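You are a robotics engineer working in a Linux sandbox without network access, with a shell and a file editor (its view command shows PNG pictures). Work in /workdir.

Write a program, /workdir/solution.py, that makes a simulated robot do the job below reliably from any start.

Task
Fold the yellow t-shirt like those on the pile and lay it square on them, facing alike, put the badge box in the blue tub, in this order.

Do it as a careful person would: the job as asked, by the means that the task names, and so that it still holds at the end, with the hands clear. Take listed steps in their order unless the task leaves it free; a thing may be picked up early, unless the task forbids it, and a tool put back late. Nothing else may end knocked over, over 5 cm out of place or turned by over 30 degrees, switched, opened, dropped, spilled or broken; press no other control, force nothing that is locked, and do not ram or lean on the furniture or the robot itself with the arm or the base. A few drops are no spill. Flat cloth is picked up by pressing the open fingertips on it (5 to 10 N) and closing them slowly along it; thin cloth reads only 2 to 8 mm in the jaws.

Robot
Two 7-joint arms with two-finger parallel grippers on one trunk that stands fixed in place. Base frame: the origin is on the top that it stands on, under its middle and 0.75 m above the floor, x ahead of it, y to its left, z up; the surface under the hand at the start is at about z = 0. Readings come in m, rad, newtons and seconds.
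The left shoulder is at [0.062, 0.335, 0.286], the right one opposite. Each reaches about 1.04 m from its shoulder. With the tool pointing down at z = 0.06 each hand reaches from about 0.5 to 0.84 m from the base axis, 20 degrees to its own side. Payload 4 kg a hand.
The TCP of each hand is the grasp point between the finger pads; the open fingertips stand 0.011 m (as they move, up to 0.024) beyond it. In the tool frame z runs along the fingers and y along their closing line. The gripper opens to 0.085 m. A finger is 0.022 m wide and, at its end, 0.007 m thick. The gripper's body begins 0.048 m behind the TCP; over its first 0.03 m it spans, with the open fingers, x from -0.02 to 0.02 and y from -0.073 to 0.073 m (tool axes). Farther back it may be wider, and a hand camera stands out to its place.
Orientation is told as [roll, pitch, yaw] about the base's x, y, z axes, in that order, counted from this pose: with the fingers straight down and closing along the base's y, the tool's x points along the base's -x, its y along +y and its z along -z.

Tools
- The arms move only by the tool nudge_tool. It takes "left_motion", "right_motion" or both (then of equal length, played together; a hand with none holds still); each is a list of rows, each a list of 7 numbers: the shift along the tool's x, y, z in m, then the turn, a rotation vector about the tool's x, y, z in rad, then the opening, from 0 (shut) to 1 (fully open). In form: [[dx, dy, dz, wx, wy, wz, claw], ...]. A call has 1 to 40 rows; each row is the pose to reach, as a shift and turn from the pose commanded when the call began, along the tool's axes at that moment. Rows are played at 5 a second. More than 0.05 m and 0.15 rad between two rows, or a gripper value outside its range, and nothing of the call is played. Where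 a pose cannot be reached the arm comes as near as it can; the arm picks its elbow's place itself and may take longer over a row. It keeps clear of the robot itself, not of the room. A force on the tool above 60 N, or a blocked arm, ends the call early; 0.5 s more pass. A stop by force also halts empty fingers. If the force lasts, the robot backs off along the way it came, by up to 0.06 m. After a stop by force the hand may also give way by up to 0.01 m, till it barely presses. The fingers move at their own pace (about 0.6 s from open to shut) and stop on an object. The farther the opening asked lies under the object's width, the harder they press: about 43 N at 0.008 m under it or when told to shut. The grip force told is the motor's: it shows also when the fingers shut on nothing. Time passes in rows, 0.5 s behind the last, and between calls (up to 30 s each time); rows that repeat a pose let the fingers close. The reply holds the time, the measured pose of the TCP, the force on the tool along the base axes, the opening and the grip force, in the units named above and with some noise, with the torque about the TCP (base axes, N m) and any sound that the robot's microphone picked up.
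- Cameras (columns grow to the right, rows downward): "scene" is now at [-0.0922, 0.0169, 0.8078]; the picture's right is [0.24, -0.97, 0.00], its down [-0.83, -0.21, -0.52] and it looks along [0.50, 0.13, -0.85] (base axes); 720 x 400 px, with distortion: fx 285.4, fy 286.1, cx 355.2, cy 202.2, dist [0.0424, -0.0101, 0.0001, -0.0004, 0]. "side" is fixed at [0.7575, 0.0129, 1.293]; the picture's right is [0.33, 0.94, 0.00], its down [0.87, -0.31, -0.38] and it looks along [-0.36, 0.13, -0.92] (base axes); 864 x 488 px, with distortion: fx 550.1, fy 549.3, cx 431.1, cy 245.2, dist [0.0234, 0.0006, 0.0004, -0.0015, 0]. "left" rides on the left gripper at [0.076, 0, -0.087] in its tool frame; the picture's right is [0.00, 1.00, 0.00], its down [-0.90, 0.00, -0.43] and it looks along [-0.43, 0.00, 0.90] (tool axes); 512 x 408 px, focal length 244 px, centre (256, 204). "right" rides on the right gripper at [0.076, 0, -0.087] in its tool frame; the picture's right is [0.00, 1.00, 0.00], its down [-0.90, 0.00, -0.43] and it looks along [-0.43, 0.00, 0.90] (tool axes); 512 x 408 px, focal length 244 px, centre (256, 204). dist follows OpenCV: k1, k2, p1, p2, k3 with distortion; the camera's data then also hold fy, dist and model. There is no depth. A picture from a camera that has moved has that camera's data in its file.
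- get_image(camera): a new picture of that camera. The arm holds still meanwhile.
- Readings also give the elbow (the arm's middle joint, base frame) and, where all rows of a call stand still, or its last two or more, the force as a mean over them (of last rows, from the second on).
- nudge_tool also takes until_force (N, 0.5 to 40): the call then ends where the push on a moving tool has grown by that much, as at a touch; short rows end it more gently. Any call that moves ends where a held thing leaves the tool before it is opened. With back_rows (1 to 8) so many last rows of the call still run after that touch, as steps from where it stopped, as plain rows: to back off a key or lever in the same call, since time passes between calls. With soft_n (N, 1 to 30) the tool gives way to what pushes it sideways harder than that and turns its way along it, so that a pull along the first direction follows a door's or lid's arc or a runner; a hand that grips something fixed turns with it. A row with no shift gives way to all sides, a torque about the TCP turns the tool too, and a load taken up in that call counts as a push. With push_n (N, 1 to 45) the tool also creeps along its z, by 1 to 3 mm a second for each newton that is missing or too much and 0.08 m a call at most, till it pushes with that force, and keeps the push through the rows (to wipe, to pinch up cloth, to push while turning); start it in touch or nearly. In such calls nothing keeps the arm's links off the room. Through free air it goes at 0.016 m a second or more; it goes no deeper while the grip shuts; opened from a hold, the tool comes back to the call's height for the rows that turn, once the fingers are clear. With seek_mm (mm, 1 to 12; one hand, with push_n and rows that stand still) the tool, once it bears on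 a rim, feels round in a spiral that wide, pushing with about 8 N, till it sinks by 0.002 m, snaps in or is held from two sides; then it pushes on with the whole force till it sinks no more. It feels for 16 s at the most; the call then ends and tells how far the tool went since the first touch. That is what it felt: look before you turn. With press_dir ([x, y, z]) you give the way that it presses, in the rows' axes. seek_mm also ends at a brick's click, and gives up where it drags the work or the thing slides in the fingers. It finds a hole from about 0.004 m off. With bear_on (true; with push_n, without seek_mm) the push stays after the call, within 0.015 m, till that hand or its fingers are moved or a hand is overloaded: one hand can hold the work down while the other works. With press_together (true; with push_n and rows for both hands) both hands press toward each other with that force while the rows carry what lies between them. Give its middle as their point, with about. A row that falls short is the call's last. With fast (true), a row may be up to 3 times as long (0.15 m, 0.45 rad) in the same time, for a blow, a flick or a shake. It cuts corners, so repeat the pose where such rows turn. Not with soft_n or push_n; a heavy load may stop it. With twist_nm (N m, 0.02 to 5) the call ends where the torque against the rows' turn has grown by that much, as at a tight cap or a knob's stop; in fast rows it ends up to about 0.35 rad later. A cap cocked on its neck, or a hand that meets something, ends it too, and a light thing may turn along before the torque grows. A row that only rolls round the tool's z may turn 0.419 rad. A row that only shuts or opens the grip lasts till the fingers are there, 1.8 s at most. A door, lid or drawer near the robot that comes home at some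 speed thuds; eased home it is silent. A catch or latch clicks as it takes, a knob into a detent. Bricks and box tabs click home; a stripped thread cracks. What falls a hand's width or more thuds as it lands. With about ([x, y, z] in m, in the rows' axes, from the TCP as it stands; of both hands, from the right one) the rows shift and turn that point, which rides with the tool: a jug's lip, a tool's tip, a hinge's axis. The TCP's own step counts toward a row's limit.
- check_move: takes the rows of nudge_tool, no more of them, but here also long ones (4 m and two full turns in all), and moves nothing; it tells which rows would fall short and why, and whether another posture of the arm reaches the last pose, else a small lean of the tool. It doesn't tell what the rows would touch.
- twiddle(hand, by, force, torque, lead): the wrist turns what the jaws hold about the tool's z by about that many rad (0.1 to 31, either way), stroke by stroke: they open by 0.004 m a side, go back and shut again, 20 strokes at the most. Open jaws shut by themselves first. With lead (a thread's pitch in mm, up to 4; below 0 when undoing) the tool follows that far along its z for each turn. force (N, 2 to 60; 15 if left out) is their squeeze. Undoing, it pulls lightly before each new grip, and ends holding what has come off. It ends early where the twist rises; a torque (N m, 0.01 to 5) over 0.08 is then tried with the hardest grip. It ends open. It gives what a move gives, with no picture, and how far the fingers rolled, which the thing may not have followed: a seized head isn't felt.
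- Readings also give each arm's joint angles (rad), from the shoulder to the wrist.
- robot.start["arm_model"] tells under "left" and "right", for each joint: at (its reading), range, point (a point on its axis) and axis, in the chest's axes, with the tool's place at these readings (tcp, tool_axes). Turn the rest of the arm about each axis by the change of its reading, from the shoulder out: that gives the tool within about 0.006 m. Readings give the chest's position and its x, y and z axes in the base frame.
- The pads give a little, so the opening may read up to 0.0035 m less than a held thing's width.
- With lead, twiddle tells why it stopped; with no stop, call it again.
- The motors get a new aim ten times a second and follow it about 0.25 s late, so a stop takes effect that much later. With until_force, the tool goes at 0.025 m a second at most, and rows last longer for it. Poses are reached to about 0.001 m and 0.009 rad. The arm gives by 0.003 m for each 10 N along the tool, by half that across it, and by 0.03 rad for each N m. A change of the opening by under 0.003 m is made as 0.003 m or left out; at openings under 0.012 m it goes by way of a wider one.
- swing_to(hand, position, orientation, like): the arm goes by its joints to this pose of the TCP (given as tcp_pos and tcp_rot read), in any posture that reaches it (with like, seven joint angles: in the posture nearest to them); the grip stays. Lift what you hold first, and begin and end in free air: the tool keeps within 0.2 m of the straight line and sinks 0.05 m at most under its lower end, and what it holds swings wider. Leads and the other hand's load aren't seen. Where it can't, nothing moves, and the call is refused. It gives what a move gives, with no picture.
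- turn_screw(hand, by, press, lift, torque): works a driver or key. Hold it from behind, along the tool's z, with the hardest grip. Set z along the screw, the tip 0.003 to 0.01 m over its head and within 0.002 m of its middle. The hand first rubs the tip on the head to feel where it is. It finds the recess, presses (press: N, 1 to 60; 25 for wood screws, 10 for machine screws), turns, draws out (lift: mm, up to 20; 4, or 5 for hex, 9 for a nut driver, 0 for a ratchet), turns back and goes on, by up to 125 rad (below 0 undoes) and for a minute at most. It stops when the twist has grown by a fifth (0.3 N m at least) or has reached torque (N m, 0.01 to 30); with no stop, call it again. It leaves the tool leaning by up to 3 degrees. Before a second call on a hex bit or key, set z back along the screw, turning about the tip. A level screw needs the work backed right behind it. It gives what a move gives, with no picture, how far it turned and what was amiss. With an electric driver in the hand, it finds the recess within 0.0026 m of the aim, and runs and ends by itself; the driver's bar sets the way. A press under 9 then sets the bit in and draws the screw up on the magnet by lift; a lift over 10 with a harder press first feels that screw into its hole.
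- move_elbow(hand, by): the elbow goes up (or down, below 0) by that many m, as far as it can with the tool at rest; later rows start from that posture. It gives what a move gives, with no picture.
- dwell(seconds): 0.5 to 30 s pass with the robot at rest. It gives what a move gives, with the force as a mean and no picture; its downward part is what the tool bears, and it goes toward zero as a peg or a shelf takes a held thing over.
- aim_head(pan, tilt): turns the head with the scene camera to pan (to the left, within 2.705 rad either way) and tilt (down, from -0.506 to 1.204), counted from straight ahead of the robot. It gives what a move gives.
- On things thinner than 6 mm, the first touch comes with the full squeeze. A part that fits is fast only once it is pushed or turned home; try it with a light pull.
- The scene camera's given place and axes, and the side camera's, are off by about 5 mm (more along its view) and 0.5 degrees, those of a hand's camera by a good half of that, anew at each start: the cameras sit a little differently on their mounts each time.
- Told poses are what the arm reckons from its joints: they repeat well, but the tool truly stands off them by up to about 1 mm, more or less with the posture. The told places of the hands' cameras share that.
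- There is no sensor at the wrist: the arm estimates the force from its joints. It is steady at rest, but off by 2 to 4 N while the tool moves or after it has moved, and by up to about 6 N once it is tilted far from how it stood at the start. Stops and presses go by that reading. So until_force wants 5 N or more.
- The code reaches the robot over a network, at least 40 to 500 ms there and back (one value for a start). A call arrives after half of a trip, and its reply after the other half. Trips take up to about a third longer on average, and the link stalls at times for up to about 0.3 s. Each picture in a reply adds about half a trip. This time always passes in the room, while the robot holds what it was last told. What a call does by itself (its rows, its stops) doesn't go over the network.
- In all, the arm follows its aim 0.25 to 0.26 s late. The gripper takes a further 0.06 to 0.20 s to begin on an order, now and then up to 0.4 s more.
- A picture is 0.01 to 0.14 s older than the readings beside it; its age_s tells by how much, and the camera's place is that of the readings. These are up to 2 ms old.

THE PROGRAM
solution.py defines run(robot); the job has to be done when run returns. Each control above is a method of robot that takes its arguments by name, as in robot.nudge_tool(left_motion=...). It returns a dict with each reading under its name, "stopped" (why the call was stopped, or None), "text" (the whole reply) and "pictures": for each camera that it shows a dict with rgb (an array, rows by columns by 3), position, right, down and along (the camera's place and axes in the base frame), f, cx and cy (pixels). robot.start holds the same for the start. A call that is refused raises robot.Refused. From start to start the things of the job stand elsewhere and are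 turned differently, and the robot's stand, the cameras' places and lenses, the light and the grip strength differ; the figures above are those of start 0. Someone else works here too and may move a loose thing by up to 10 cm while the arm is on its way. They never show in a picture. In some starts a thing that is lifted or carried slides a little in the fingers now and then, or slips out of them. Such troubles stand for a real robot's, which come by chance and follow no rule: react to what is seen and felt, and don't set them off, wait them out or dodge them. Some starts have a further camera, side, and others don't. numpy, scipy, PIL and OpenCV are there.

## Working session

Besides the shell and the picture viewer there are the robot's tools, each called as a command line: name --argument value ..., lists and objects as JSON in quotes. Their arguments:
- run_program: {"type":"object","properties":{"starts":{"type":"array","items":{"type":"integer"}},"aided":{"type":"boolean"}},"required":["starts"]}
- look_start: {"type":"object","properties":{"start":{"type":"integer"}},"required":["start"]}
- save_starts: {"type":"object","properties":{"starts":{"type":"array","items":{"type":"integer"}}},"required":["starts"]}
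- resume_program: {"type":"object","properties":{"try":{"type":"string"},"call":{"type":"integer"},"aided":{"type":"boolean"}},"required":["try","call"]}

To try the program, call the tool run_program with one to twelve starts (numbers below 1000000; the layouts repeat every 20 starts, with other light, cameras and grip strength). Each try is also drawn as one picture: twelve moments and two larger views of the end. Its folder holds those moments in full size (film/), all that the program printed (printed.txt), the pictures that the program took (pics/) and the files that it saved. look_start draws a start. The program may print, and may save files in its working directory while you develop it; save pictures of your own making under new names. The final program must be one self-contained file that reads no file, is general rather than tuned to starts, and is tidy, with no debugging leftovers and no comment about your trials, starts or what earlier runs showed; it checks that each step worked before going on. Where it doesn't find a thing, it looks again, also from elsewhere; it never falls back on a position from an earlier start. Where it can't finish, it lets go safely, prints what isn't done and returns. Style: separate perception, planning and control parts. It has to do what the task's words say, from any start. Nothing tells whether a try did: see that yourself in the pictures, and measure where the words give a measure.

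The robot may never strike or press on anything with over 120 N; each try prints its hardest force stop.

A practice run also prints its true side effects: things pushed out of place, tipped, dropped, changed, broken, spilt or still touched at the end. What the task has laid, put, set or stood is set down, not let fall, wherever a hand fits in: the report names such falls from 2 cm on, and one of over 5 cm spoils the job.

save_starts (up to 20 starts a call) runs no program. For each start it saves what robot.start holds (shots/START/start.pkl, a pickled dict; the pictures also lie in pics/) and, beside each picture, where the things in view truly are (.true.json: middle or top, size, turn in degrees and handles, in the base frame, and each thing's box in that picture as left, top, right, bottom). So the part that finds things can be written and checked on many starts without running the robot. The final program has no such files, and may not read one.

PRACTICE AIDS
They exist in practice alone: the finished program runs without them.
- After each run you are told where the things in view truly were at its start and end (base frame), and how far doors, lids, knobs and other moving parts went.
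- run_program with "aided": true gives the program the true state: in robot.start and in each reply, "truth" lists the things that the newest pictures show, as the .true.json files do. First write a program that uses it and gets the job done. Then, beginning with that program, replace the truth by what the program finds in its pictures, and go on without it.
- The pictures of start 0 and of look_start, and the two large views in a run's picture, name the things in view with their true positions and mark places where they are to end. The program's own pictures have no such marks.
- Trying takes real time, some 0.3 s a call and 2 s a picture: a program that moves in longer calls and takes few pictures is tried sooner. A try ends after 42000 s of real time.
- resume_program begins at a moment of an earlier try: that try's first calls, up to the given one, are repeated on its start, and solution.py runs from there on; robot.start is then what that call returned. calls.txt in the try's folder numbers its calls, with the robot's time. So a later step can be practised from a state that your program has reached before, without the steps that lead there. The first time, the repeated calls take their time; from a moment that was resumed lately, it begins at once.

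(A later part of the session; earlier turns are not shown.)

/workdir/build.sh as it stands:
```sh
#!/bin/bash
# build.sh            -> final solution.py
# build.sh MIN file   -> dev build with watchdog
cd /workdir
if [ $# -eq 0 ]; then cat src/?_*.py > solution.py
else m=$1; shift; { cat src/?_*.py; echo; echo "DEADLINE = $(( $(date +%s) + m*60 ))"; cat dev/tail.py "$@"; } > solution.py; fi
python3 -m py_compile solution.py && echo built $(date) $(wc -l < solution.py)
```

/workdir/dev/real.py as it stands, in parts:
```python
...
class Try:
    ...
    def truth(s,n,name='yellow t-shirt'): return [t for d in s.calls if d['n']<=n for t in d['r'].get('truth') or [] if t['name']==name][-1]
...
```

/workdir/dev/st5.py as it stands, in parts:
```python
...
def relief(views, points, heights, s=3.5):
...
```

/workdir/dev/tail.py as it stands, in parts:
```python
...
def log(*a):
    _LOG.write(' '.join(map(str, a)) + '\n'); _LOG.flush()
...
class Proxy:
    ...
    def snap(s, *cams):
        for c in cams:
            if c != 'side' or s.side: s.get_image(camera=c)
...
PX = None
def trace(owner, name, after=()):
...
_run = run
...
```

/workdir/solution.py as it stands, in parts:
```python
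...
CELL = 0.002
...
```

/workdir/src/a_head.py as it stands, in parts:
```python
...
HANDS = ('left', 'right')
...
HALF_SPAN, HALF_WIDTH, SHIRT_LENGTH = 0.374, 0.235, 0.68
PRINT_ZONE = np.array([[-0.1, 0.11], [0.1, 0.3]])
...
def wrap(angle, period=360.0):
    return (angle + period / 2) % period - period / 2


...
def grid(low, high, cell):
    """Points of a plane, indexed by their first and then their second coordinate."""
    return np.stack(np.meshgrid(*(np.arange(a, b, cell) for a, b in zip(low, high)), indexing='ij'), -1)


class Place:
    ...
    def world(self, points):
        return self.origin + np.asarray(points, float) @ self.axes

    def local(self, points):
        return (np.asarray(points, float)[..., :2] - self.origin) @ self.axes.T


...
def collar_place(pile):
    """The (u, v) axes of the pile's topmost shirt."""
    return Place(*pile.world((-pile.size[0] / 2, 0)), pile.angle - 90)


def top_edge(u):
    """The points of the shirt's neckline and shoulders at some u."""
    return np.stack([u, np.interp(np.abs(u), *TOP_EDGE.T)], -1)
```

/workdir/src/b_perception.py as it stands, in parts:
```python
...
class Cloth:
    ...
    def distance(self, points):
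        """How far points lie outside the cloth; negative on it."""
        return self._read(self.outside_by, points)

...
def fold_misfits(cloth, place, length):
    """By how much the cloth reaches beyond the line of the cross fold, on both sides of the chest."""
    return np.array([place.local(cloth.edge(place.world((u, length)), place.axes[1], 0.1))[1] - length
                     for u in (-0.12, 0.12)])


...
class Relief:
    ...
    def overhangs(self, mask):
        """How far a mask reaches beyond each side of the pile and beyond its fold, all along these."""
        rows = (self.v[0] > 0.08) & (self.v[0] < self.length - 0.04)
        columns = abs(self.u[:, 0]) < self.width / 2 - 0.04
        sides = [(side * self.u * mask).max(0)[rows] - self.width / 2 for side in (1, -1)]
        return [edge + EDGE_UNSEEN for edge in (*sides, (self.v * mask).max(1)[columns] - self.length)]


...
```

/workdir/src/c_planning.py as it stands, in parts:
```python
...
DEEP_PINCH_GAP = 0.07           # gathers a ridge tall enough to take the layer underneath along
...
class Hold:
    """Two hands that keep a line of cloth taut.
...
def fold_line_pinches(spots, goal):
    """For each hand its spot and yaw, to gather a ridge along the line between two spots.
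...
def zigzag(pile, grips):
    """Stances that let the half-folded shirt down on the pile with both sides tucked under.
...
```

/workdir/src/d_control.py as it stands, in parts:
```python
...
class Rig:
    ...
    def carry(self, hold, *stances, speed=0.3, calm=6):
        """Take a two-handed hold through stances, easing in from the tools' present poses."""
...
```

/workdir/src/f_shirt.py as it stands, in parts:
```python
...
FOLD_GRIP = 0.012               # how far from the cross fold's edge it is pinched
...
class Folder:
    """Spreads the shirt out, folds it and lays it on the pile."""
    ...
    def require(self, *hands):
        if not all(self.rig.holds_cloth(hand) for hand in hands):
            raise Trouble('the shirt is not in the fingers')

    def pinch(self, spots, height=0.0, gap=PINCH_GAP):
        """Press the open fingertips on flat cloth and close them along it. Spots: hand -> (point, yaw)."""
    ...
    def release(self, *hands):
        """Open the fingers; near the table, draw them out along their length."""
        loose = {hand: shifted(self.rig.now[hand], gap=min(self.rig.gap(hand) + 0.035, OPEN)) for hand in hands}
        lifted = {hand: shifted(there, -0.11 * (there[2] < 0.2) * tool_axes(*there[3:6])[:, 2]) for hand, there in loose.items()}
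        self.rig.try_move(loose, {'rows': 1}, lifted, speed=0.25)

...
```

```bash
cd /workdir; cat src/e_desk.py
```

```text
# ================================================================ the job: the rigid things

LEFT_ZONE = np.array([[0.1, 0.3], [0.76, 0.94]])    # where the pile, the box and the tub are sought
RIGHT_ZONE = np.array([[0.2, -0.45], [0.6, 0.05]])  # where the basket's middle is sought
BASKET_ASIDE = -0.375           # y of the basket's middle while the shirt is spread out
PILE_NEAR = 0.325               # y of the pile's middle where both hands reach over it
FREE_UP_TO = 0.40               # y up to which the table is needed for the shirt
OTHER_LOOKS = (((0.0, 0.0), 0.0), ((0.03, -0.06), 0.08), ((-0.06, 0.05), 0.08), ((0.0, -0.12), 0.14))


class Desk:
    """Finds the rigid things, makes room among them, puts them back and moves the box."""

    def __init__(self, rig):
        self.rig = rig
        self.pile = self.basket = self.box = self.tray = self.tub = None
        self.homes = {}
        self.ink = None                 # the print on the pile's topmost shirt
        self.shirt_end = TABLE[0, 1]    # y up to which yellow cloth is not the pile's

    # ---------------------------------------------------------------- finding

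    def search(self, hand, name, point, height, finder, yaw=0.0):
        for shift, rise in OTHER_LOOKS:
            self.rig.hop({hand: viewpoint(hand, np.add(point, shift), height + rise, yaw)})
            found = finder(self.rig.look(hand))
            if found is not None:
                return found
        raise Trouble(f'the {name} is not to be seen')

    def find_pile(self, near, top):
        zone = (np.maximum(near - (0.3, 0.25), (0.0, self.shirt_end)), np.minimum(near + (0.3, 0.25), TABLE[1] + 0.02))
        self.pile = self.search('left', 'pile', near, 0.4, lambda view: find_pile(view, zone, top), 90.0)
        return self.pile

    def find_basket(self):
        middle = RIGHT_ZONE.mean(0)
        self.basket = self.search('right', 'basket', self.basket.origin if self.basket else middle, 0.42,
                                  lambda view: find_rim(view, BASKET, middle, 0.25, np.arange(-40, 41, 2)))
        return self.basket

    def find_small_thing(self, name, last, colour, size, foot):
        """Find the box or the tub from close by; if it is not known yet, from afar first."""
        def finder(view):
            return find_block(view, colour, size, foot, LEFT_ZONE)

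        last = last or self.search('left', name, LEFT_ZONE.mean(0) + (0.17, 0), 0.36, finder)
        return self.search('left', name, last.origin, 0.2, finder)

    def find_box(self):
        self.box = self.find_small_thing('badge box', self.box, is_red, BOX, FLOOR_THICKNESS)
        return self.box

    def find_tub(self):
        self.tub = self.find_small_thing('blue tub', self.tub, is_blue, TUB, 0.0)
        return self.tub

    def find_tray(self):
        near = (self.tray or self.box).origin
        self.tray = self.search('left', 'tray', near, 0.22,
                                lambda view: find_rim(view, TRAY, near, 0.11, np.arange(-90, 90, 4)))
        return self.tray

    def survey(self):
        """Find everything, and feel how high the pile is."""
        self.rig.unwind('right', viewpoint('right', RIGHT_ZONE.mean(0), 0.42))
        self.rig.unwind('left', viewpoint('left', LEFT_ZONE.mean(0) + (0.17, 0), 0.36))
        self.rig.aim_head((0.55, 0.085, 0.07))
        self.find_tub()
        self.find_box()
        self.find_tray()
        pile = self.find_pile(LEFT_ZONE.mean(0) + (-0.04, 0.1), 0.04)
        above = upright('left', at_height(pile.origin, pile.top + 0.04), 0.0)
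        self.rig.hop({'left': above})
        self.rig.try_move({'left': shifted(above, (0, 0, -0.07))}, speed=0.025, until_force=6)
        self.homes['pile'] = self.find_pile(pile.origin, self.rig.tip('left')[2]).origin.copy()
        self.ink = read_print(self.rig.look('left'), self.pile)

    # ---------------------------------------------------------------- sliding

    def push(self, hand, x, start, end, z, yaw):
        """Push along y with both open fingertips."""
        down, there = (upright(hand, (x, y, z - tip_shortfall(OPEN)), yaw, OPEN) for y in (start, end))
        back = shifted(there, (0, 0.012 * np.sign(start - end), 0))
        self.rig.hop({hand: shifted(down, (0, 0, 0.08))}, clearance=0.18)
        self.rig.try_move({hand: down}, speed=0.025, until_force=8)
        if self.rig.tip(hand)[2] < down[2] + 0.003:
            self.rig.move({hand: down}, {hand: there, 'speed': 0.1}, {hand: back}, {hand: shifted(back, (0, 0, 0.18))})

    def slide_basket(self, y):
        """Push the basket's left wall from outside or inside till its middle is at y."""
        for _ in range(4):
            basket = self.find_basket()
            self.homes.setdefault('basket', basket.origin.copy())
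            if abs(basket.origin[1] - y) < 0.022:
                return
            side = np.sign(basket.origin[1] - y)
            wall = basket.origin[1] + BASKET[1] / 2
            end = y + BASKET[1] / 2 + side * (FINGER_WIDTH / 2 + 0.002)
            self.push('right', basket.origin[0], wall + side * 0.035, end, 0.016, 90.0)
            basket.origin[1] = y
        raise Trouble('the basket does not slide')

    def slide_board(self, y):
        """Push the board under the pile till its middle is at y."""
        for _ in range(4):
            x, now = self.find_pile(self.pile.origin, self.pile.top).origin
            if abs(now - y) < 0.035:
                return
            side = np.sign(now - y)
            edge = side * (BOARD[1] + FINGER_WIDTH) / 2
            self.push('left', x, now + edge + side * 0.025, y + edge, 0.0015, 90.0 * side)
            self.pile.origin[1] += y - now
        raise Trouble('the board does not slide')

    def send_board_home(self):
        if abs(self.pile.origin[1] - self.homes['pile'][1]) > 0.05:
            self.slide_board(self.homes['pile'][1])

    def slide_tray(self, goal):
        """Drag the tray to a point by the box that stands in it."""
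        for _ in range(4):
            tray = self.find_tray()
            self.homes.setdefault('tray', tray.origin.copy())
            if norm(tray.origin - goal) < 0.015:
                return
            self.grip_box()
            if not tray.covers(self.box.origin, -0.02):
                self.set_box_down(tray)
            grip = self.rig.now['left']
            play = 0.011 * unit(goal - tray.origin)
            ends = [upright('left', at_height(point, grip[2]), grip[3] - grip[5], grip[6]) for point in (goal + play, goal)]
            self.rig.move(*({'left': end} for end in ends), speed=0.06)
            self.let_box_go()
            tray.origin, self.box.origin = goal, goal
        raise Trouble('the tray does not slide')

    def make_room(self):
        corners = np.vstack([self.tray.corners(), self.box.corners()])
        board_end = Block(*self.pile.origin, self.pile.angle, BOARD).corners()[:, 0].max()
        if corners[:, 0].min() < board_end + 0.01 or corners[:, 1].min() < FREE_UP_TO:
            extent = np.ptp(self.tray.corners(), axis=0) / 2
            self.slide_tray(np.array([max(self.tray.origin[0], board_end + 0.025 + extent[0]),
                                      self.tub.corners()[:, 1].min() - 0.012 - extent[1]]))
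        self.slide_basket(BASKET_ASIDE)

    def put_back(self):
        self.rig.withdraw()
        self.slide_board(self.homes['pile'][1])
        self.slide_basket(self.homes['basket'][1])
        if 'tray' in self.homes:
            self.slide_tray(self.homes['tray'])

    def let_go(self):
        """Stand the box on whatever is under it, if it is in the hand, and lift the hands."""
        if self.holds_box():
            self.rig.try_move({'left': shifted(self.rig.now['left'], (0, 0, -0.07))}, speed=0.02, until_force=6)
            self.let_box_go()
        self.rig.withdraw()

    # ---------------------------------------------------------------- the box

    def holds_box(self):
        gap = self.rig.gap('left')
        return abs(gap - BOX[1]) < 0.007 and self.rig.state['left_grip_force'] > 5

    def grip_box(self):
        for _ in range(5):
            box = self.find_box()
            yaw = easy_yaw('left', box.origin, box.angle)
            above, down = (upright('left', at_height(box.origin, z), yaw, OPEN) for z in (box.top + 0.02, 0.014))
            self.rig.hop({'left': above})
            again = find_block(self.rig.look('left'), is_red, BOX, FLOOR_THICKNESS, LEFT_ZONE)
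            if again is None or norm(again.origin - box.origin) > 0.01:
                continue
            if self.rig.try_move({'left': down}, speed=0.025, until_force=8):
                self.rig.move({'left': shifted(down, gap=BOX[1] - 0.004), 'rows': 4}, {'rows': 2})
                if self.holds_box():
                    return
            self.let_box_go()
        raise Trouble('the badge box cannot be gripped')

    def set_box_down(self, vessel):
        """Carry the box low over the rims and lower it into the tray or the tub till it stands."""
        grip = self.rig.now['left'].copy()
        over = upright('left', at_height(vessel.origin, grip[2] + TUB[2] + 0.008),
                       easy_yaw('left', vessel.origin, vessel.angle), grip[6])
        self.rig.move({'left': shifted(grip, (0, 0, over[2] - grip[2]))}, {'left': over}, speed=0.12)
        if not self.holds_box():
            raise Trouble('the badge box slipped out')
        self.rig.try_move({'left': shifted(over, (0, 0, grip[2] - over[2] - 0.008))}, speed=0.02, until_force=6)
        if self.rig.tip('left')[2] > grip[2] + 0.02:
            self.rig.hop({'left': shifted(grip, (0, 0, 0.01))}, {'left': grip, 'speed': 0.03}, clearance=over[2])
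            raise Trouble('the badge box did not go in')
        self.box.origin = vessel.origin.copy()

    def let_box_go(self):
        loose = shifted(self.rig.now['left'], gap=max(self.rig.gap('left'), BOX[1] + 0.014))
        self.rig.move({'left': loose}, {'rows': 2}, {'left': shifted(loose, (0, 0, 0.09)), 'speed': 0.15})

    def put_box_in_tub(self):
        for _ in range(4):
            tub = self.find_tub()
            if tub.covers(self.find_box().origin, -0.015):
                return
            self.grip_box()
            try:
                self.set_box_down(tub)
            except Trouble as trouble:
                print(f'Trying again: {trouble}.')
            self.let_box_go()
        raise Trouble('the badge box does not stay in the tub')
```

```bash
cd /workdir; cat src/f_shirt.py
```

```text
# ================================================================ the job: the shirt

PINCH_FORCE = 8.0
DIAGONAL = 0.705                # a shirt that hangs this long is held by two opposite corners
LOWEST_REACH = 0.18             # z under which a level hand's camera would meet the basket
TIP_GUESSES = ((0.03, 0.01), (0.035, 0.06), (0.035, -0.035), (0.05, 0.03))     # rise and depth
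SPREAD_Y, HALVED_X = 0.045, 0.48    # where the middle line of the flat and of the halved shirt lies
# (x, z) of the shoulders: the shirt hangs beyond the table and is drawn over its edge, which flattens it.
SPREADING = ((0.77, 0.51), (0.36, 0.14), (0.16, 0.14), (0.15, 0.015))
# (y, z) of the cross fold: both layers are drawn straight while only their ends touch, and then laid down.
HALVING = ((-0.225, 0.41), (-0.205, 0.35), (-0.163, 0.28), (0.0, 0.25), (0.175, 0.025), (0.2, 0.01))
SIDE_FOLD_SLACK = 0.012         # what a side fold's rounding takes up
CROSS_FOLD_SLACK = 0.008        # what the cross fold's rounding adds to the length
HEM_GRIP = 0.055                # how far from the hem it is pinched together with the chest
NEAR_COLLAR = (0.088, 0.122)    # v of that pinch; farther down, the collar would droop
FOLD_GRIP = 0.012               # how far from the cross fold's edge it is pinched
RELIEF_LOOKS = ((0.0, 0.04), (-0.06, 0.0), (0.0, -0.04), (0.06, 0.0))
LAYS = 4                        # how often the shirt is laid on the pile at the most


class Folder:
    """Spreads the shirt out, folds it and lays it on the pile."""

    def __init__(self, rig, desk):
        self.rig, self.desk = rig, desk
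        self.tried = []
        self.lays, self.neat = 0, False

    # ---------------------------------------------------------------- gripping

    def require(self, *hands):
        if not all(self.rig.holds_cloth(hand) for hand in hands):
            raise Trouble('the shirt is not in the fingers')

    def pinch(self, spots, height=0.0, gap=PINCH_GAP):
        """Press the open fingertips on flat cloth and close them along it. Spots: hand -> (point, yaw)."""
        down = {hand: touching(hand, at_height(point, height + 0.004), yaw, gap)
                for hand, (point, yaw) in spots.items()}
        self.rig.hop({hand: shifted(down[hand], (0, 0, 0.04)) for hand in down}, {**down, 'speed': 0.1})
        closing = np.r_[gap, np.linspace(gap, 0.007, int(gap / 0.025) + 2), 0]
        for gaps in (closing, (0, 0)):
            tracks = {hand: np.array([shifted(self.rig.now[hand], gap=step) for step in gaps]) for hand in down}
            if self.rig.play(tracks, push_n=PINCH_FORCE):
                break
        self.require(*down)

    def release(self, *hands):
        """Open the fingers; near the table, draw them out along their length."""
        loose = {hand: shifted(self.rig.now[hand], gap=min(self.rig.gap(hand) + 0.035, OPEN)) for hand in hands}
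        lifted = {hand: shifted(there, -0.11 * (there[2] < 0.2) * tool_axes(*there[3:6])[:, 2]) for hand, there in loose.items()}
        self.rig.try_move(loose, {'rows': 1}, lifted, speed=0.25)

    def put_down(self):
        """Lower whatever the hands hold to the table's middle and let go of it."""
        hands = [hand for hand in HANDS if self.rig.holds_cloth(hand)]
        if hands:
            spots = {hand: (0.45, -0.02 + 0.12 * SIDE[hand] * (len(hands) - 1)) for hand in hands}
            high = max(0.4 if len(hands) > 1 else 0.65, *(self.rig.tip(hand)[2] for hand in hands))
            for hand in set(HANDS) - set(hands):
                self.release(hand)
                self.rig.try_move({hand: upright(hand, (0.42, 0.45 * SIDE[hand], 0.35), gap=OPEN)})
            self.rig.try_move(*({hand: upright(hand, (*spots[hand], z)) for hand in hands} for z in (high, 0.05)))
        self.release(*HANDS)

    # ---------------------------------------------------------------- looking

    def survey(self):
        """Look at the table with both hands and the head."""
        self.rig.settle({hand: viewpoint(hand, np.array([0.43, y]), 0.42, 90.0 * SIDE[hand])
                         for hand, y in (('left', 0.31), ('right', -0.07))})
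        return Cloth([self.rig.look(camera) for camera in (*HANDS, 'scene')], self.desk.pile)

    def look_closely(self, middle, yaw):
        """See half of the shirt in one picture."""
        self.rig.settle({'left': upright('left', (0.46, 0.45, 0.42), gap=OPEN),
                         'right': viewpoint('right', middle, 0.41, easy_yaw('right', middle, yaw))})
        return Cloth([self.rig.look('right')], self.desk.pile)

    def look_at_pile(self):
        """Views of the pile from places side by side."""
        self.rig.hop({'right': upright('right', (0.42, -0.2, 0.35), gap=OPEN)})
        middle, views = viewpoint('left', self.desk.pile.origin, 0.4, 90.0), []
        for shift in RELIEF_LOOKS:
            self.rig.hop({'left': shifted(middle, (*shift, 0))})
            views.append(self.rig.look('left'))
        return views

    # ---------------------------------------------------------------- from a heap to two corners

    def pick_up(self, cloth):
        """Take the heap by a fold on its top; give the hand that has it."""
        rig = self.rig
        hand = 'left' if cloth.thickest_spot()[1] > 0.15 else 'right'
        rig.hop({OTHER[hand]: parked(OTHER[hand]), hand: viewpoint(hand, cloth.thickest_spot(), 0.33)})
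        spot = Cloth([rig.look(hand)], self.desk.pile, 0.05).thickest_spot()
        for z in (0.085, 0.055, 0.03) if cloth.area < 0.12 else ():
            down = upright(hand, at_height(spot, z), gap=0.06)
            rig.try_move({hand: shifted(down, (0, 0, 0.08))}, {hand: down}, {hand: shifted(down, gap=0)}, speed=0.3)
            if rig.holds_cloth(hand):
                return hand
        self.pinch({hand: (spot, outward(hand, spot))})
        return hand

    def pick_up_by_collar(self, cloth, place, height):
        """Take the shirt beside its collar, or anywhere if no cloth lies there; give the hand that has it."""
        hand, spots = collar_spots(cloth, place)
        if not len(spots):
            return self.pick_up(cloth)
        self.rig.hop({OTHER[hand]: parked(OTHER[hand])})
        untried, yaw = iter(spots), easy_yaw(hand, spots[0], place.angle + 90)
        persist(lambda: self.pinch({hand: (next(untried), yaw)}, height), lambda: self.release(hand), len(spots))
        return hand

    def hang_up(self, holder, height):
        """Raise the shirt clear of the table, which is then cleared, and make the other hand ready."""
        rig, taker = self.rig, OTHER[holder]
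        rig.move({holder: overhead(holder, rig.tip(holder))}, {holder: hanging_pose(holder, height)}, speed=0.35, calm=6)
        self.require(holder)
        if holder == 'right':
            self.desk.send_board_home()
        rig.turn_level(taker, reaching_in(taker, (0.6, 0.1 * SIDE[taker], 0.35), 0.2, OPEN))

    def find_tip(self, holder, rise, depth):
        """Bring the free hand's camera level with the lowest lobe; give its place once it is still."""
        rig, taker, last = self.rig, OTHER[holder], None
        for _ in range(8):
            self.require(holder)
            head = rig.look('scene')
            hanging = hanging_cloth(head, rig.tip(holder), self.desk.pile)
            if not len(hanging):
                continue
            rough = lowest_part(hanging, 0.02)
            height = max(rough[2] + 0.02, LOWEST_REACH)
            if abs(height - rig.tip(taker)[2]) > 0.07:
                rig.move({taker: reaching_in(taker, at_height(rig.tip(holder), height), 0.17, OPEN)})
                continue
            tip = hanging_tip(rig.look(taker), head, rig.tip(holder), self.desk.pile, rise, depth)
            if tip is not None and last is not None and norm(tip - last) < 0.025:
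                return (tip + last) / 2
            last = tip
        if last is None:
            raise Trouble('the end of the hanging shirt is not to be seen')
        return last

    def take_tip(self, holder):
        """Grip the lowest lobe of the hanging shirt with the free hand."""
        rig, taker = self.rig, OTHER[holder]
        for rise, depth in TIP_GUESSES:
            tip = self.find_tip(holder, rise, depth)
            there = reaching_in(taker, tip, -0.02, OPEN)
            rig.move({taker: reaching_in(taker, tip, 0.08, OPEN)}, {taker: there, 'speed': 0.2},
                     {taker: shifted(there, gap=0)})
            if rig.holds_cloth(taker):
                return
            rig.move({taker: reaching_in(taker, at_height(rig.tip(holder), tip[2]), 0.17, OPEN)})
        raise Trouble('the end of the hanging shirt cannot be gripped')

    def hand_over(self, holder):
        """Raise the lower grip over the upper one, which then lets go."""
        rig, riser = self.rig, OTHER[holder]
        length = norm(rig.tip(holder) - rig.tip(riser)) - 0.03
        top = hanging_pose(riser, 0.97)
        below = top[:3] + length * np.array([0, 0.2 * SIDE[holder], -0.98])
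        end = {riser: top, holder: reaching_in(holder, below, 0.0, 0.0)}
        rig.move(*wheel(rig.now, end, riser), speed=0.35, calm=5)
        rig.move({holder: shifted(end[holder], gap=OPEN)}, {'rows': 2},
                 {holder: reaching_in(holder, below, 0.15, OPEN)},
                 {holder: reaching_in(holder, at_height(top, 0.26), 0.17, OPEN)})

    def take_corners(self, holder):
        """Regrip by the lowest point till the hands have two opposite corners, and hold them level.

        The hand that held the shirt first also takes the last corner, which decides the face that is laid down.
        """
        rig = self.rig
        for regrips in range(6):
            self.take_tip(holder)
            length = norm(rig.tip('left') - rig.tip('right'))
            if regrips % 2 and length > DIAGONAL - 0.012 * (regrips - 1):
                break
            self.hand_over(holder)
            holder = OTHER[holder]
        else:
            raise Trouble('the shirt does not unfurl')
        end = {hand: upright(hand, (0.70, 0.155 + SIDE[hand] * length / 2, 0.55), 90.0 * SIDE[hand]) for hand in HANDS}
        rig.move(*wheel(rig.now, end, OTHER[holder]), speed=0.35, calm=5)
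        self.require(*HANDS)

    def lay_doubled(self, cloth, place, height=0.0):
        """Take the shirt by two corners and lay it doubled along that diagonal, which bares the shoulders."""
        holder = self.pick_up_by_collar(cloth, place, height) if place else self.pick_up(cloth)
        self.hang_up(holder, 0.97 if place else 0.85)
        self.tried.clear()
        self.take_corners(holder)
        self.rig.carry(Hold(self.rig.now), (0.73, 0.155, 0.5, 90), (0.215, 0.155, 0.015, 90), calm=3)
        self.release(*HANDS)

    # ---------------------------------------------------------------- spreading and folding

    def spread(self, cloth, place):
        """Lift the shirt by its shoulders and lay it out on its other face, with the hem away from the robot."""
        rig = self.rig
        self.pinch(fold_line_pinches(shoulder_spots(cloth, place), 90))
        hold = Hold(rig.now)
        x, start, _, line = hold.stance
        y = SPREAD_Y + (hold.stance[:2] - place.origin) @ direction(line)
        rig.carry(hold, (max(x, 0.48), (start + y) / 2, 0.3, (line + 90) / 2), (0.62, y, 0.64, 90), (0.78, y, 0.61, 90))
        self.require(*HANDS)
        rig.carry(hold, *((x, y, z, 90) for x, z in SPREADING), calm=3)
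        self.release(*HANDS)

    def fold_in_half(self):
        """Lift the spread shirt by both side seams, turn its chest to the right and lay it down chest up."""
        rig, high = self.rig, HALVING[0][1]
        cloth = self.look_closely(np.array([0.5, SPREAD_Y]), 0.0)
        place = cloth.find_hem()
        if not place or not cloth.shows_ink():
            raise Trouble('the shirt does not lie spread out with its print up')
        spots = seam_spots(cloth, place, self.desk.pile.size[0] - CROSS_FOLD_SLACK)
        span = 2 * (HALF_WIDTH - EDGE_GRIP)
        if not 0.82 < norm(spots[1] - spots[0]) / span < 1.1:
            raise Trouble('the shirt does not lie flat')
        self.pinch(fold_line_pinches(spots, 180))
        hold = Hold(rig.now)
        x, y, _, line = hold.stance
        rig.tauten(hold, span - 0.004)
        rig.carry(hold, (x, y, 0.2, line), (x, y, high, line), (HALVED_X, -0.05, high, 180), (HALVED_X, *HALVING[0], 180))
        self.require(*HANDS)
        rig.carry(hold, *((HALVED_X, y, z, 180) for y, z in HALVING[1:]), speed=0.25, calm=3)
        self.release(*HANDS)

    def lay_on_pile(self, cloth, place):
        """Pinch both layers along one side fold and let the shirt down on the pile in a zigzag."""
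        rig, pile = self.rig, self.desk.pile
        u = pile.size[1] / 2 + SIDE_FOLD_SLACK
        misfits = fold_misfits(cloth, place, pile.size[0])
        fold = pile.size[0] + misfits[1]
        grips = np.array([(u, np.clip(2 * fold - SHIRT_LENGTH + HEM_GRIP, *NEAR_COLLAR)), (u, fold - FOLD_GRIP)])
        self.pinch(fold_line_pinches(place.world(grips), pile.angle), gap=DEEP_PINCH_GAP)
        hold = Hold(rig.now)
        x, y, _, line = hold.stance
        stances = zigzag(pile, grips - (0, misfits.mean() / 2))
        rig.carry(hold, (x - 0.05, y, 0.2, line), (x - 0.12, y, stances[0][2], line), stances[0], speed=0.25)
        self.require(*HANDS)
        rig.carry(hold, *stances[1:], speed=0.2, calm=2)
        self.release(*HANDS)

    # ---------------------------------------------------------------- the whole fold

    def check_on_pile(self):
        """Tell whether the shirt stays on the pile; if it does not lie square, begin it anew."""
        desk, pile = self.desk, self.desk.pile
        views = self.look_at_pile()
        cloth = Cloth(views[:1], None, pile.top + FOLDED_HEIGHT)
        place = cloth.find_print(desk.ink)
        self.lays += 1
        self.neat = bool(place) and lies_square(Relief(views, pile), place, pile)
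        if self.neat or self.lays == LAYS:
            desk.pile = Block(*pile.origin, pile.angle, pile.size + (0, 0, FOLDED_HEIGHT))
            return True
        print('Trying again: the shirt does not lie square.')
        self.lay_doubled(cloth, place or collar_place(pile), pile.top)
        return False

    def next_step(self):
        """Do what the shirt, as it lies, needs next; tell whether it is then on the pile."""
        desk = self.desk
        whole = self.survey()
        if self.lays and whole.area < 0.015:
            return self.check_on_pile()
        if not whole.area:
            raise Trouble('the shirt is not to be seen')
        place = whole.find_print(desk.ink)
        if place:
            cloth = self.look_closely(place.world((0, 0.22)), place.angle + 90)
            place = cloth.find_print(desk.ink)
        if place and is_halved(cloth, place, desk.pile) and self.may_try('lay on pile'):
            desk.shirt_end = whole.points[whole.mask][:, 1].max() + 0.012
            desk.slide_board(max(PILE_NEAR, desk.shirt_end + BOARD[1] / 2))
            desk.shirt_end = TABLE[0, 1]
            self.lay_on_pile(cloth, place)
            return self.check_on_pile()
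        desk.send_board_home()
        neck = None if place else whole.find_neck()
        if neck and self.may_try('spread'):
            self.spread(whole, neck)
            self.fold_in_half()
        else:
            self.lay_doubled(whole, place if self.may_try('take by the collar') else None)
        return False

    def may_try(self, step):
        """Allow each step three times since the shirt was last shaken out."""
        self.tried.append(step)
        return self.tried.count(step) <= 3

    def fold(self):
        for _ in range(24):
            try:
                if self.next_step():
                    return
            except Trouble as trouble:
                print(f'Trying again: {trouble}.')
                self.put_down()
        raise Trouble('the shirt could not be folded')


# ================================================================ the job

def run(robot):
    rig = Rig(robot)
    desk = Desk(rig)
    folder = Folder(rig, desk)
    to_do = [('find the things', lambda: persist(desk.survey, rig.withdraw)),
             ('make room', lambda: persist(desk.make_room, desk.let_go)),
             ('fold the shirt onto the pile', folder.fold),
             ('put the moved things back', lambda: persist(desk.put_back, desk.let_go)),
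             ('put the badge box in the tub', lambda: persist(desk.put_box_in_tub, desk.let_go)),
             ('take the hands away', rig.withdraw)]
    for index, (_, step) in enumerate(to_do):
        try:
            step()
        except Trouble as trouble:
            print(f'Giving up: {trouble}. Not done: ' + ', '.join(name for name, _ in to_do[index:]) + '.')
            return
    print('The badge box is in the tub, and the shirt is on the pile'
          + ('.' if folder.neat else ', but not done neatly.'))
```

```bash
cd /workdir; cat dev/tail.py; echo ------; cat dev/trace.py; echo ------; cat dev/b2.py; echo -----; cat sim/devtest.py
```

```text
# ======================================================================== DEV ONLY
import json as _json, os as _os, time as _time, traceback as _tb, pickle as _pickle
np.set_printoptions(precision=3, suppress=True, linewidth=200)
_LOG = open('log.txt', 'w'); _J = open('calls.jsonl', 'w')
try: LANE = int(_os.getcwd().rsplit('start', 1)[1].split('_')[0])
except Exception: LANE = 0
_print = print
def log(*a):
    _LOG.write(' '.join(map(str, a)) + '\n'); _LOG.flush()
def print(*a):
    log('PRINT', *a); _print(*a)
class Stop(BaseException): pass
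class Proxy:
    def __init__(s, robot):
        s.r = robot; s.start = robot.start; s.Refused = robot.Refused; s.n = 0; s.t = robot.start.get('t', 0); s.side = 'side' in robot.start.get('pictures', {}) or _os.path.exists('pics/000_side.png')
        s.truth = {}; s.deadline = DEADLINE; s.note('start', {}, {k: v for k, v in robot.start.items() if k != 'arm_model'})
    def note(s, name, kw, r):
        _J.write(_json.dumps({'n': s.n, 'name': name, 'kw': kw, 'r': {k: v for k, v in r.items() if k != 'pictures'}}, default=lambda o: np.asarray(o).tolist()) + '\n'); _J.flush()
        for t in r.get('truth') or []: s.truth[t['name']] = t
    def __getattr__(s, name):
        def call(**kw):
            if _time.time() > s.deadline: raise Stop()
            t = _time.time()
            try: r = getattr(s.r, name)(**kw)
            except s.Refused as e:
                log(f'   REFUSED {name} {e}'); _J.write(_json.dumps({'n': s.n, 'name': name, 'kw': kw, 'refused': str(e)}, default=lambda o: np.asarray(o).tolist()) + '\n'); raise
            s.n += 1; s.note(name, kw, r); hands = [h for h in HANDS if h + '_motion' in kw or kw.get('hand') == h]
            opt = {k: v for k, v in kw.items() if k in ('fast', 'push_n', 'until_force', 'camera')}
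            rows = len(kw[hands[0] + '_motion']) if name == 'nudge_tool' else ''
            dt = r.get('t', s.t) - s.t; s.t = r.get('t', s.t)
            log(f"   [{s.n}] {name} {rows} {opt or ''} t={s.t} dt={dt:.1f} real={_time.time() - t:.0f} {_time.strftime('%H:%M')}", ('STOP ' + r['stopped'][:150]) if r.get('stopped') else '')
            for h in hands:
                log(f"        {h[0]} {np.array(r[h + '_tcp_pos'])} F{np.array(r[h + '_force'])} w={r[h + '_width']} g={r[h + '_grip_force']} q{np.round(r[h + '_joint angles'], 1)}")
            extra = [l for l in r.get('text', '').split('\n') if l and not l.startswith(('t:', 'left_', 'right_', 'chest', 'head pan', 'left joints', 'right joints', 'stopped')) and name != 'get_image']
            if extra: log('        TEXT', ' | '.join(extra)[:400])
            return r
        return call
    def snap(s, *cams):
        for c in cams:
            if c != 'side' or s.side: s.get_image(camera=c)
def brief(x):
    if isinstance(x, Block): return f'B({x.origin} {x.angle:.0f} {x.size})'
    if isinstance(x, Place): return f'P({x.origin} {x.angle:.0f})'
    if isinstance(x, (tuple, list)): return '(' + ','.join(map(brief, x)) + ')'
    if isinstance(x, float): return f'{x:.3f}'
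    return str(x) if isinstance(x, (str, int, np.ndarray, type(None), np.bool_)) else ''
PX = None
def trace(owner, name, after=()):
    fn = getattr(owner, name) if owner else globals()[name]
    def w(*a, **k):
        if owner in (Folder, Desk): log(f'> [{PX.n}] {name}')
        try: r = fn(*a, **k)
        except Trouble as e:
            log(f'< [{PX.n}] t={PX.t} {name} TROUBLE {e}'); raise
        log(f'< [{PX.n}] t={PX.t} {name} {brief(r)}')
        PX.snap(*after)
        return r
    setattr(owner, name, w) if owner else globals().__setitem__(name, w)
def _wrapfind(name, attr):
    fn = getattr(Cloth, name)
    def f(self, *a):
        pl = fn(self, *a); m = getattr(self, attr, 9)
        im = np.dstack([self.mask * 200, self.ink * 255, ~self.seen * 100]).astype(np.uint8)
        if pl: cv2.polylines(im, [np.rint(((pl.world(np.vstack([top_edge(np.linspace(-.374, .374, 60)), [(.235, .25), (.235, .365), (-.235, .365), (-.235, .25)]])) - TABLE[0]) / CELL)[:, ::-1]).astype(np.int32)], True, (0, 255, 255))
        im = im[::-1, ::-1].copy(); cv2.putText(im, f'{LANE}:{PX.n} {name[5:]} {m:.4f}', (4, 350), 0, .8, (0, 255, 0), 2); cv2.imwrite(f'm{PX.n:03d}_{name[5:]}.png', im)
        log(f'  {name} {m:.4f} {brief(pl)} area {self.area:.3f}')
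        return pl
    setattr(Cloth, name, f)
_wrapfind('find_neck', 'neck_misfit'); _wrapfind('find_print', 'print_misfit')
def save_state(folder):
    log(f'STATE {PX.n} ' + repr(_pickle.dumps(({k: (v if not isinstance(v, Block) else ('B', *v.origin, v.angle, tuple(v.size), v.foot)) for k, v in folder.desk.__dict__.items() if k not in ('rig', 'ink')}, folder.rig.now, folder.tried)).hex()))
    np.save('ink.npy', folder.desk.ink)
_run = run
def run(robot):
    global PX
    PX = Proxy(robot); log('LANE', LANE, _time.ctime())
    try: dev_run(PX)
    except Stop: log('STOPPED', _time.ctime())
    except Exception: log(_tb.format_exc())
    log('END', PX.t, _time.ctime())
------
for _n in ('pick_up', 'pick_up_by_collar', 'hang_up', 'find_tip', 'take_tip', 'hand_over', 'take_corners', 'check_on_pile', 'look_closely'): trace(Folder, _n)
trace(Folder, 'pinch', ('left', 'right'))
for _n in ('lay_doubled', 'spread', 'fold_in_half', 'lay_on_pile'): trace(Folder, _n, ('side',))
for _n in ('survey', 'find_basket', 'find_pile', 'find_box', 'find_tray', 'find_tub', 'slide_basket', 'slide_board', 'slide_tray', 'put_box_in_tub'): trace(Desk, _n)
for _n in ('is_halved', 'hanging_tip', 'collar_spots', 'fold_misfits', 'shoulder_spots', 'seam_spots'): trace(None, _n)
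_carry = Rig.carry
def _c(self, hold, *st, **k):
    _carry(self, hold, *st, **k); log('   stance', hold.stance, round(hold.span, 3))
    if st[-1][2] > 0.2: PX.snap('side', *(['scene'] if st[-1][0] < .7 else []))
Rig.carry = _c
_pd = Folder.put_down
def _put_down(self):
    log('PUT DOWN'); PX.snap('scene', 'side'); _pd(self)
Folder.put_down = _put_down
_ns = Folder.next_step
def _nx(self):
    global RIG; RIG = self.rig
    save_state(self); log(f'> [{PX.n}] t={PX.t} next_step'); return _ns(self)
Folder.next_step = _nx
------
_sq = lies_square
CHECKS = []
def _report(tag, view, cloth, place, pile):
    t = collar_place(pile); m = PRINT_ZONE.mean(0); o = overhangs(cloth, pile); ok = _sq(view, cloth, place, pile)
    log(f'  {tag} [{PX.n}] offset', t.local(place.world(m)) - m, 'angle', round(wrap(place.angle - t.angle), 1), 'min', o.min(1), 'max', o.max(1), 'creased', round(1e4 * creased_area(view, place, pile.top + FOLDED_HEIGHT / 2), 1), ok, PX.truth.get('yellow t-shirt'))
    return ok
def lies_square(view, cloth, place, pile):
    ok = _report('SQUARE', view, cloth, place, pile); CHECKS.append(ok)
    PX.snap('side', 'scene')
    try:
        base = RIG.now['left'].copy()
        for by in ((0, -.1, 0), (-.045, -.03, -.12), (.045, -.03, -.12)):
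            RIG.move({'left': shifted(base, by)}); PX.snap('left')
    except Trouble as e: log('LOOK TROUBLE', e)
    if len(CHECKS) >= MAX_LAYS: raise Stop()
    return ok
MAX_LAYS = 1
_ih = is_halved
def is_halved(view, cloth, place, pile):
    strict = _ih(view, cloth, place, pile); length = pile.size[0]; m = fold_misfits(cloth, place, length)
    chest = place.world(grid((-0.15, 0.055), (0.15, length - 0.03), 0.01)); cover = (cloth.distance(chest) < 0).mean()
    log('  HALVED strict', strict, m, 'angle', round(place.angle, 1), 'cover', round(cover, 3), 'creased', round(1e4 * creased_area(view, place, .004), 1))
    return abs(m).max() < 0.03 and abs(wrap(place.angle)) < 25 and cover > 0.97
HALVING = HALVING[:3] + (({0: -0.03, 1: 0.0, 2: -0.06}[LANE % 3], 0.25),) + HALVING[4:]
trace(Rig, 'tauten')
_rel = Folder.release
def _release(self, *hands):
    if self.tried[-1:] == ['lay on pile']: PX.snap('left', 'right', 'side')
    _rel(self, *hands)
Folder.release = _release
trace(Cloth, 'find_hem'); trace(None, 'lies_square'); trace(Rig, 'turn_level')
def dev_run(robot): log('HALVING', HALVING); _run(robot)
-----
"""run /workdir/solution.py (dev build) in the stand-in"""
import os,sys,shutil,runpy
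os.environ['OMP_NUM_THREADS']=os.environ['OPENBLAS_NUM_THREADS']='1'
from world import *
cv2.setNumThreads(1)
n=int(sys.argv[1]); out=f'/workdir/sim/o/000_start{n}'; shutil.rmtree(out,ignore_errors=True); os.makedirs(out); os.chdir(out)
R=Robot(n,out=out,**{'lb':.016,'comp':.03,**eval('dict('+','.join(sys.argv[2:])+')')})
g={'__name__':'sol'}; exec(compile(open('/workdir/solution.py').read(),'solution.py','exec'),g)
_ft=g['Folder'].take_tip
def _take_tip(self,holder):
    R.rehang(holder); R.idle(.4); return _ft(self,holder)
g['Folder'].take_tip=_take_tip
g['run'](R); print({k:(np.round(T.c-T.c0,3).tolist()) for k,T in R.th.items()},'sim',round(R.t),'awake',round(R.awake))
```

```bash
cd /workdir; mkdir -p old/v14; cp src/*.py old/v14/
python3 - <<'E'
import re
p='src/f_shirt.py'; s=open(p).read()
s=s.replace("RELIEF_LOOKS = ((0.0, 0.04), (-0.06, 0.0), (0.0, -0.04), (0.06, 0.0))","RELIEF_LOOKS = ((0.0, 0.025), (-0.06, -0.01), (0.0, -0.05), (0.06, -0.01))")
open(p,'w').write(s)
E
cat > dev/b3.py <<'E'
_sq = lies_square
def _truth(): 
    t = PX.truth.get('yellow t-shirt') or {}
    return {k: t[k] for k in ('corners', 'neck', 'top_z', 'lies_open') if k in t}
def lies_square(relief, place, pile):
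    t = collar_place(pile); m = PRINT_ZONE.mean(0); ok = _sq(relief, place, pile)
    e = relief.overhangs(relief.rise > 0.008); a = relief.overhangs(relief.cloth)
    log(f'  SQUARE [{PX.n}] offset', t.local(place.world(m)) - m, 'angle', round(wrap(place.angle - t.angle), 1),
        'edges', [np.percentile(x, (2, 50, 98)).round(3).tolist() for x in e], 'out', [round(x.max(), 3) for x in a],
        'rise', np.percentile(relief.rise, (80, 95, 99.5)), ok, _truth())
    im = cv2.applyColorMap(np.uint8(np.clip((relief.rise + 0.02) / 0.09, 0, 1) * 255), cv2.COLORMAP_JET) * relief.cloth[..., None].astype(np.uint8)
    box = np.array([(-pile.size[1] / 2, 0), (pile.size[1] / 2, pile.size[0])]); c = np.rint((box - (-0.2, -0.05)) / CELL).astype(int)
    cv2.rectangle(im, tuple(map(int, c[0, ::-1])), tuple(map(int, c[1, ::-1])), (255, 255, 255)); cv2.imwrite(f'relief{PX.n:03d}.png', im)
    PX.snap('side', 'scene')
    return ok
_ih = is_halved
def is_halved(cloth, place, pile):
    ok = _ih(cloth, place, pile); length = pile.size[0]; m = fold_misfits(cloth, place, length)
    chest = place.world(grid((-0.15, 0.055), (0.15, length - 0.03), 0.01)); cover = (cloth.distance(chest) < 0).mean()
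    log('  HALVED', ok, m, 'angle', round(place.angle, 1), 'cover', round(cover, 3), 'neckline', round(abs(cloth.distance(place.world(top_edge(np.linspace(-0.13, 0.13, 27))))).max(), 3))
    return ok
trace(Rig, 'tauten')
VARIANTS = [(0.022, 7), (0.030, 7), (0.030, 2), (0.038, 2)]
def _lay(self, cloth, place):
    global LOOP_ROOM, LOOP_TURN
    rig, pile = self.rig, self.desk.pile
    u = pile.size[1] / 2 + SIDE_FOLD_SLACK
    misfits = fold_misfits(cloth, place, pile.size[0])
    fold = pile.size[0] + misfits[1]
    grips = np.array([(u, np.clip(2 * fold - SHIRT_LENGTH + HEM_GRIP, *NEAR_COLLAR)), (u, fold - FOLD_GRIP)])
    self.pinch(fold_line_pinches(place.world(grips), pile.angle), gap=DEEP_PINCH_GAP)
    hold = Hold(rig.now)
    x, y, _, line = hold.stance
    order = [VARIANTS[(i + LANE) % len(VARIANTS)] for i in range(len(VARIANTS))]
    for i, (LOOP_ROOM, LOOP_TURN) in enumerate(order if not self.lays else order[-1:]):
        last = stances if i else None
        stances = zigzag(pile, grips - (0, misfits.mean() / 2))
        if i: rig.carry(hold, last[3], last[2], last[1], stances[0], speed=0.3, calm=4)
        else: rig.carry(hold, (x - 0.05, y, 0.2, line), (x - 0.12, y, stances[0][2], line), stances[0], speed=0.25)
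        self.require(*HANDS)
        rig.carry(hold, *stances[1:], speed=0.2, calm=2)
        PX.snap('side', 'scene')
        c = np.array(_truth().get('corners', [[0, 0, 0]]), float)
        log(f'  LAID [{PX.n}]', i, LOOP_ROOM, LOOP_TURN, np.c_[collar_place(pile).local(c), c[:, 2:]].round(3).tolist(), _truth())
    PX.snap('left', 'right')
    self.release(*HANDS)
Folder.lay_on_pile = _lay; trace(Folder, 'lay_on_pile', ('side',))
trace(Cloth, 'find_hem'); trace(None, 'lies_square'); trace(Rig, 'turn_level')
def dev_run(robot): _run(robot)
E
./build.sh 60 dev/trace.py dev/b3.py; nproc; cd sim; (for n in 5 6; do timeout 550 python3 devtest.py $n > o/dt$n.txt 2>&1 & done; wait); tail -5 o/dt5.txt o/dt6.txt; grep -E "LAID|SQUARE|HALVED|Traceback|Error|PRINT|END" o/000_start5/log.txt o/000_start6/log.txt | cut -c1-330
```

```text
built Fri Jan 1 22:50:17 UTC 2027 1659
2
o/000_start5/log.txt:  HALVED False [-0.081  0.1  ] angle 42.6 cover 0.961 neckline 0.006
o/000_start5/log.txt:  HALVED False [-0.028 -0.018] angle -1.8 cover 0.977 neckline 0.062
o/000_start5/log.txt:  HALVED True [-0.012 -0.013] angle -3.0 cover 1.0 neckline 0.006
o/000_start5/log.txt:  LAID [400] 0 0.03 7 [[0.399, -0.204, 0.0]] {}
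o/000_start5/log.txt:  LAID [404] 1 0.03 2 [[0.399, -0.204, 0.0]] {}
o/000_start5/log.txt:  LAID [408] 2 0.038 2 [[0.399, -0.204, 0.0]] {}
o/000_start5/log.txt:  LAID [412] 3 0.022 7 [[0.399, -0.204, 0.0]] {}
o/000_start5/log.txt:  SQUARE [424] offset [-0.041  0.012] angle 3.5 edges [[-0.027, -0.008, 0.004], [-0.032, 0.012, 0.03], [-0.068, -0.007, 0.001]] out [np.float64(0.012), np.float64(0.03), np.float64(0.005)] rise [0.017 0.031 0.045] False {}
o/000_start5/log.txt:PRINT Trying again: the shirt does not lie square.
o/000_start5/log.txt:  HALVED False [-0.024  0.003] angle -3.1 cover 1.0 neckline 0.007
o/000_start5/log.txt:  HALVED False [-0.007  0.1  ] angle 51.7 cover 1.0 neckline 0.006
o/000_start5/log.txt:  HALVED False [-0.043 -0.018] angle -5.0 cover 0.986 neckline 0.014
o/000_start5/log.txt:PRINT Trying again: the shirt does not lie spread out with its print up.
o/000_start5/log.txt:PRINT Giving up: the shirt could not be folded. Not done: fold the shirt onto the pile, put the moved things back, put the badge box in the tub, take the hands away.
o/000_start5/log.txt:END 1443.7 Fri Jan  1 22:55:42 2027
o/000_start6/log.txt:  HALVED False [-0.099  0.1  ] angle 39.8 cover 0.798 neckline 0.05
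o/000_start6/log.txt:  HALVED False [0.1 0.1] angle -29.5 cover 0.547 neckline 0.147
o/000_start6/log.txt:  HALVED False [-0.053 -0.018] angle -6.4 cover 0.979 neckline 0.024
o/000_start6/log.txt:  HALVED False [0.1   0.014] angle 130.0 cover 1.0 neckline 0.008
o/000_start6/log.txt:  HALVED False [-0.033 -0.012] angle -5.8 cover 0.989 neckline 0.039
o/000_start6/log.txt:PRINT Trying again: the shirt does not lie spread out with its print up.
o/000_start6/log.txt:  HALVED False [-0.009 -0.009] angle 0.8 cover 0.863 neckline 0.089
o/000_start6/log.txt:  HALVED False [-0.017 -0.014] angle -1.1 cover 1.0 neckline 0.024
o/000_start6/log.txt:  HALVED False [-0.008 -0.001] angle -3.0 cover 0.98 neckline 0.041
o/000_start6/log.txt:  HALVED False [-0.08  -0.038] angle -9.2 cover 0.911 neckline 0.027
o/000_start6/log.txt:PRINT Giving up: the shirt could not be folded. Not done: fold the shirt onto the pile, put the moved things back, put the badge box in the tub, take the hands away.
o/000_start6/log.txt:END 1524.6 Fri Jan  1 22:55:52 2027tail: option used in invalid context -- 5
```

```bash
cd /workdir; ./build.sh 62 dev/trace.py dev/b3.py
```

```text
built Fri Jan 1 22:56:20 UTC 2027 1659
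```

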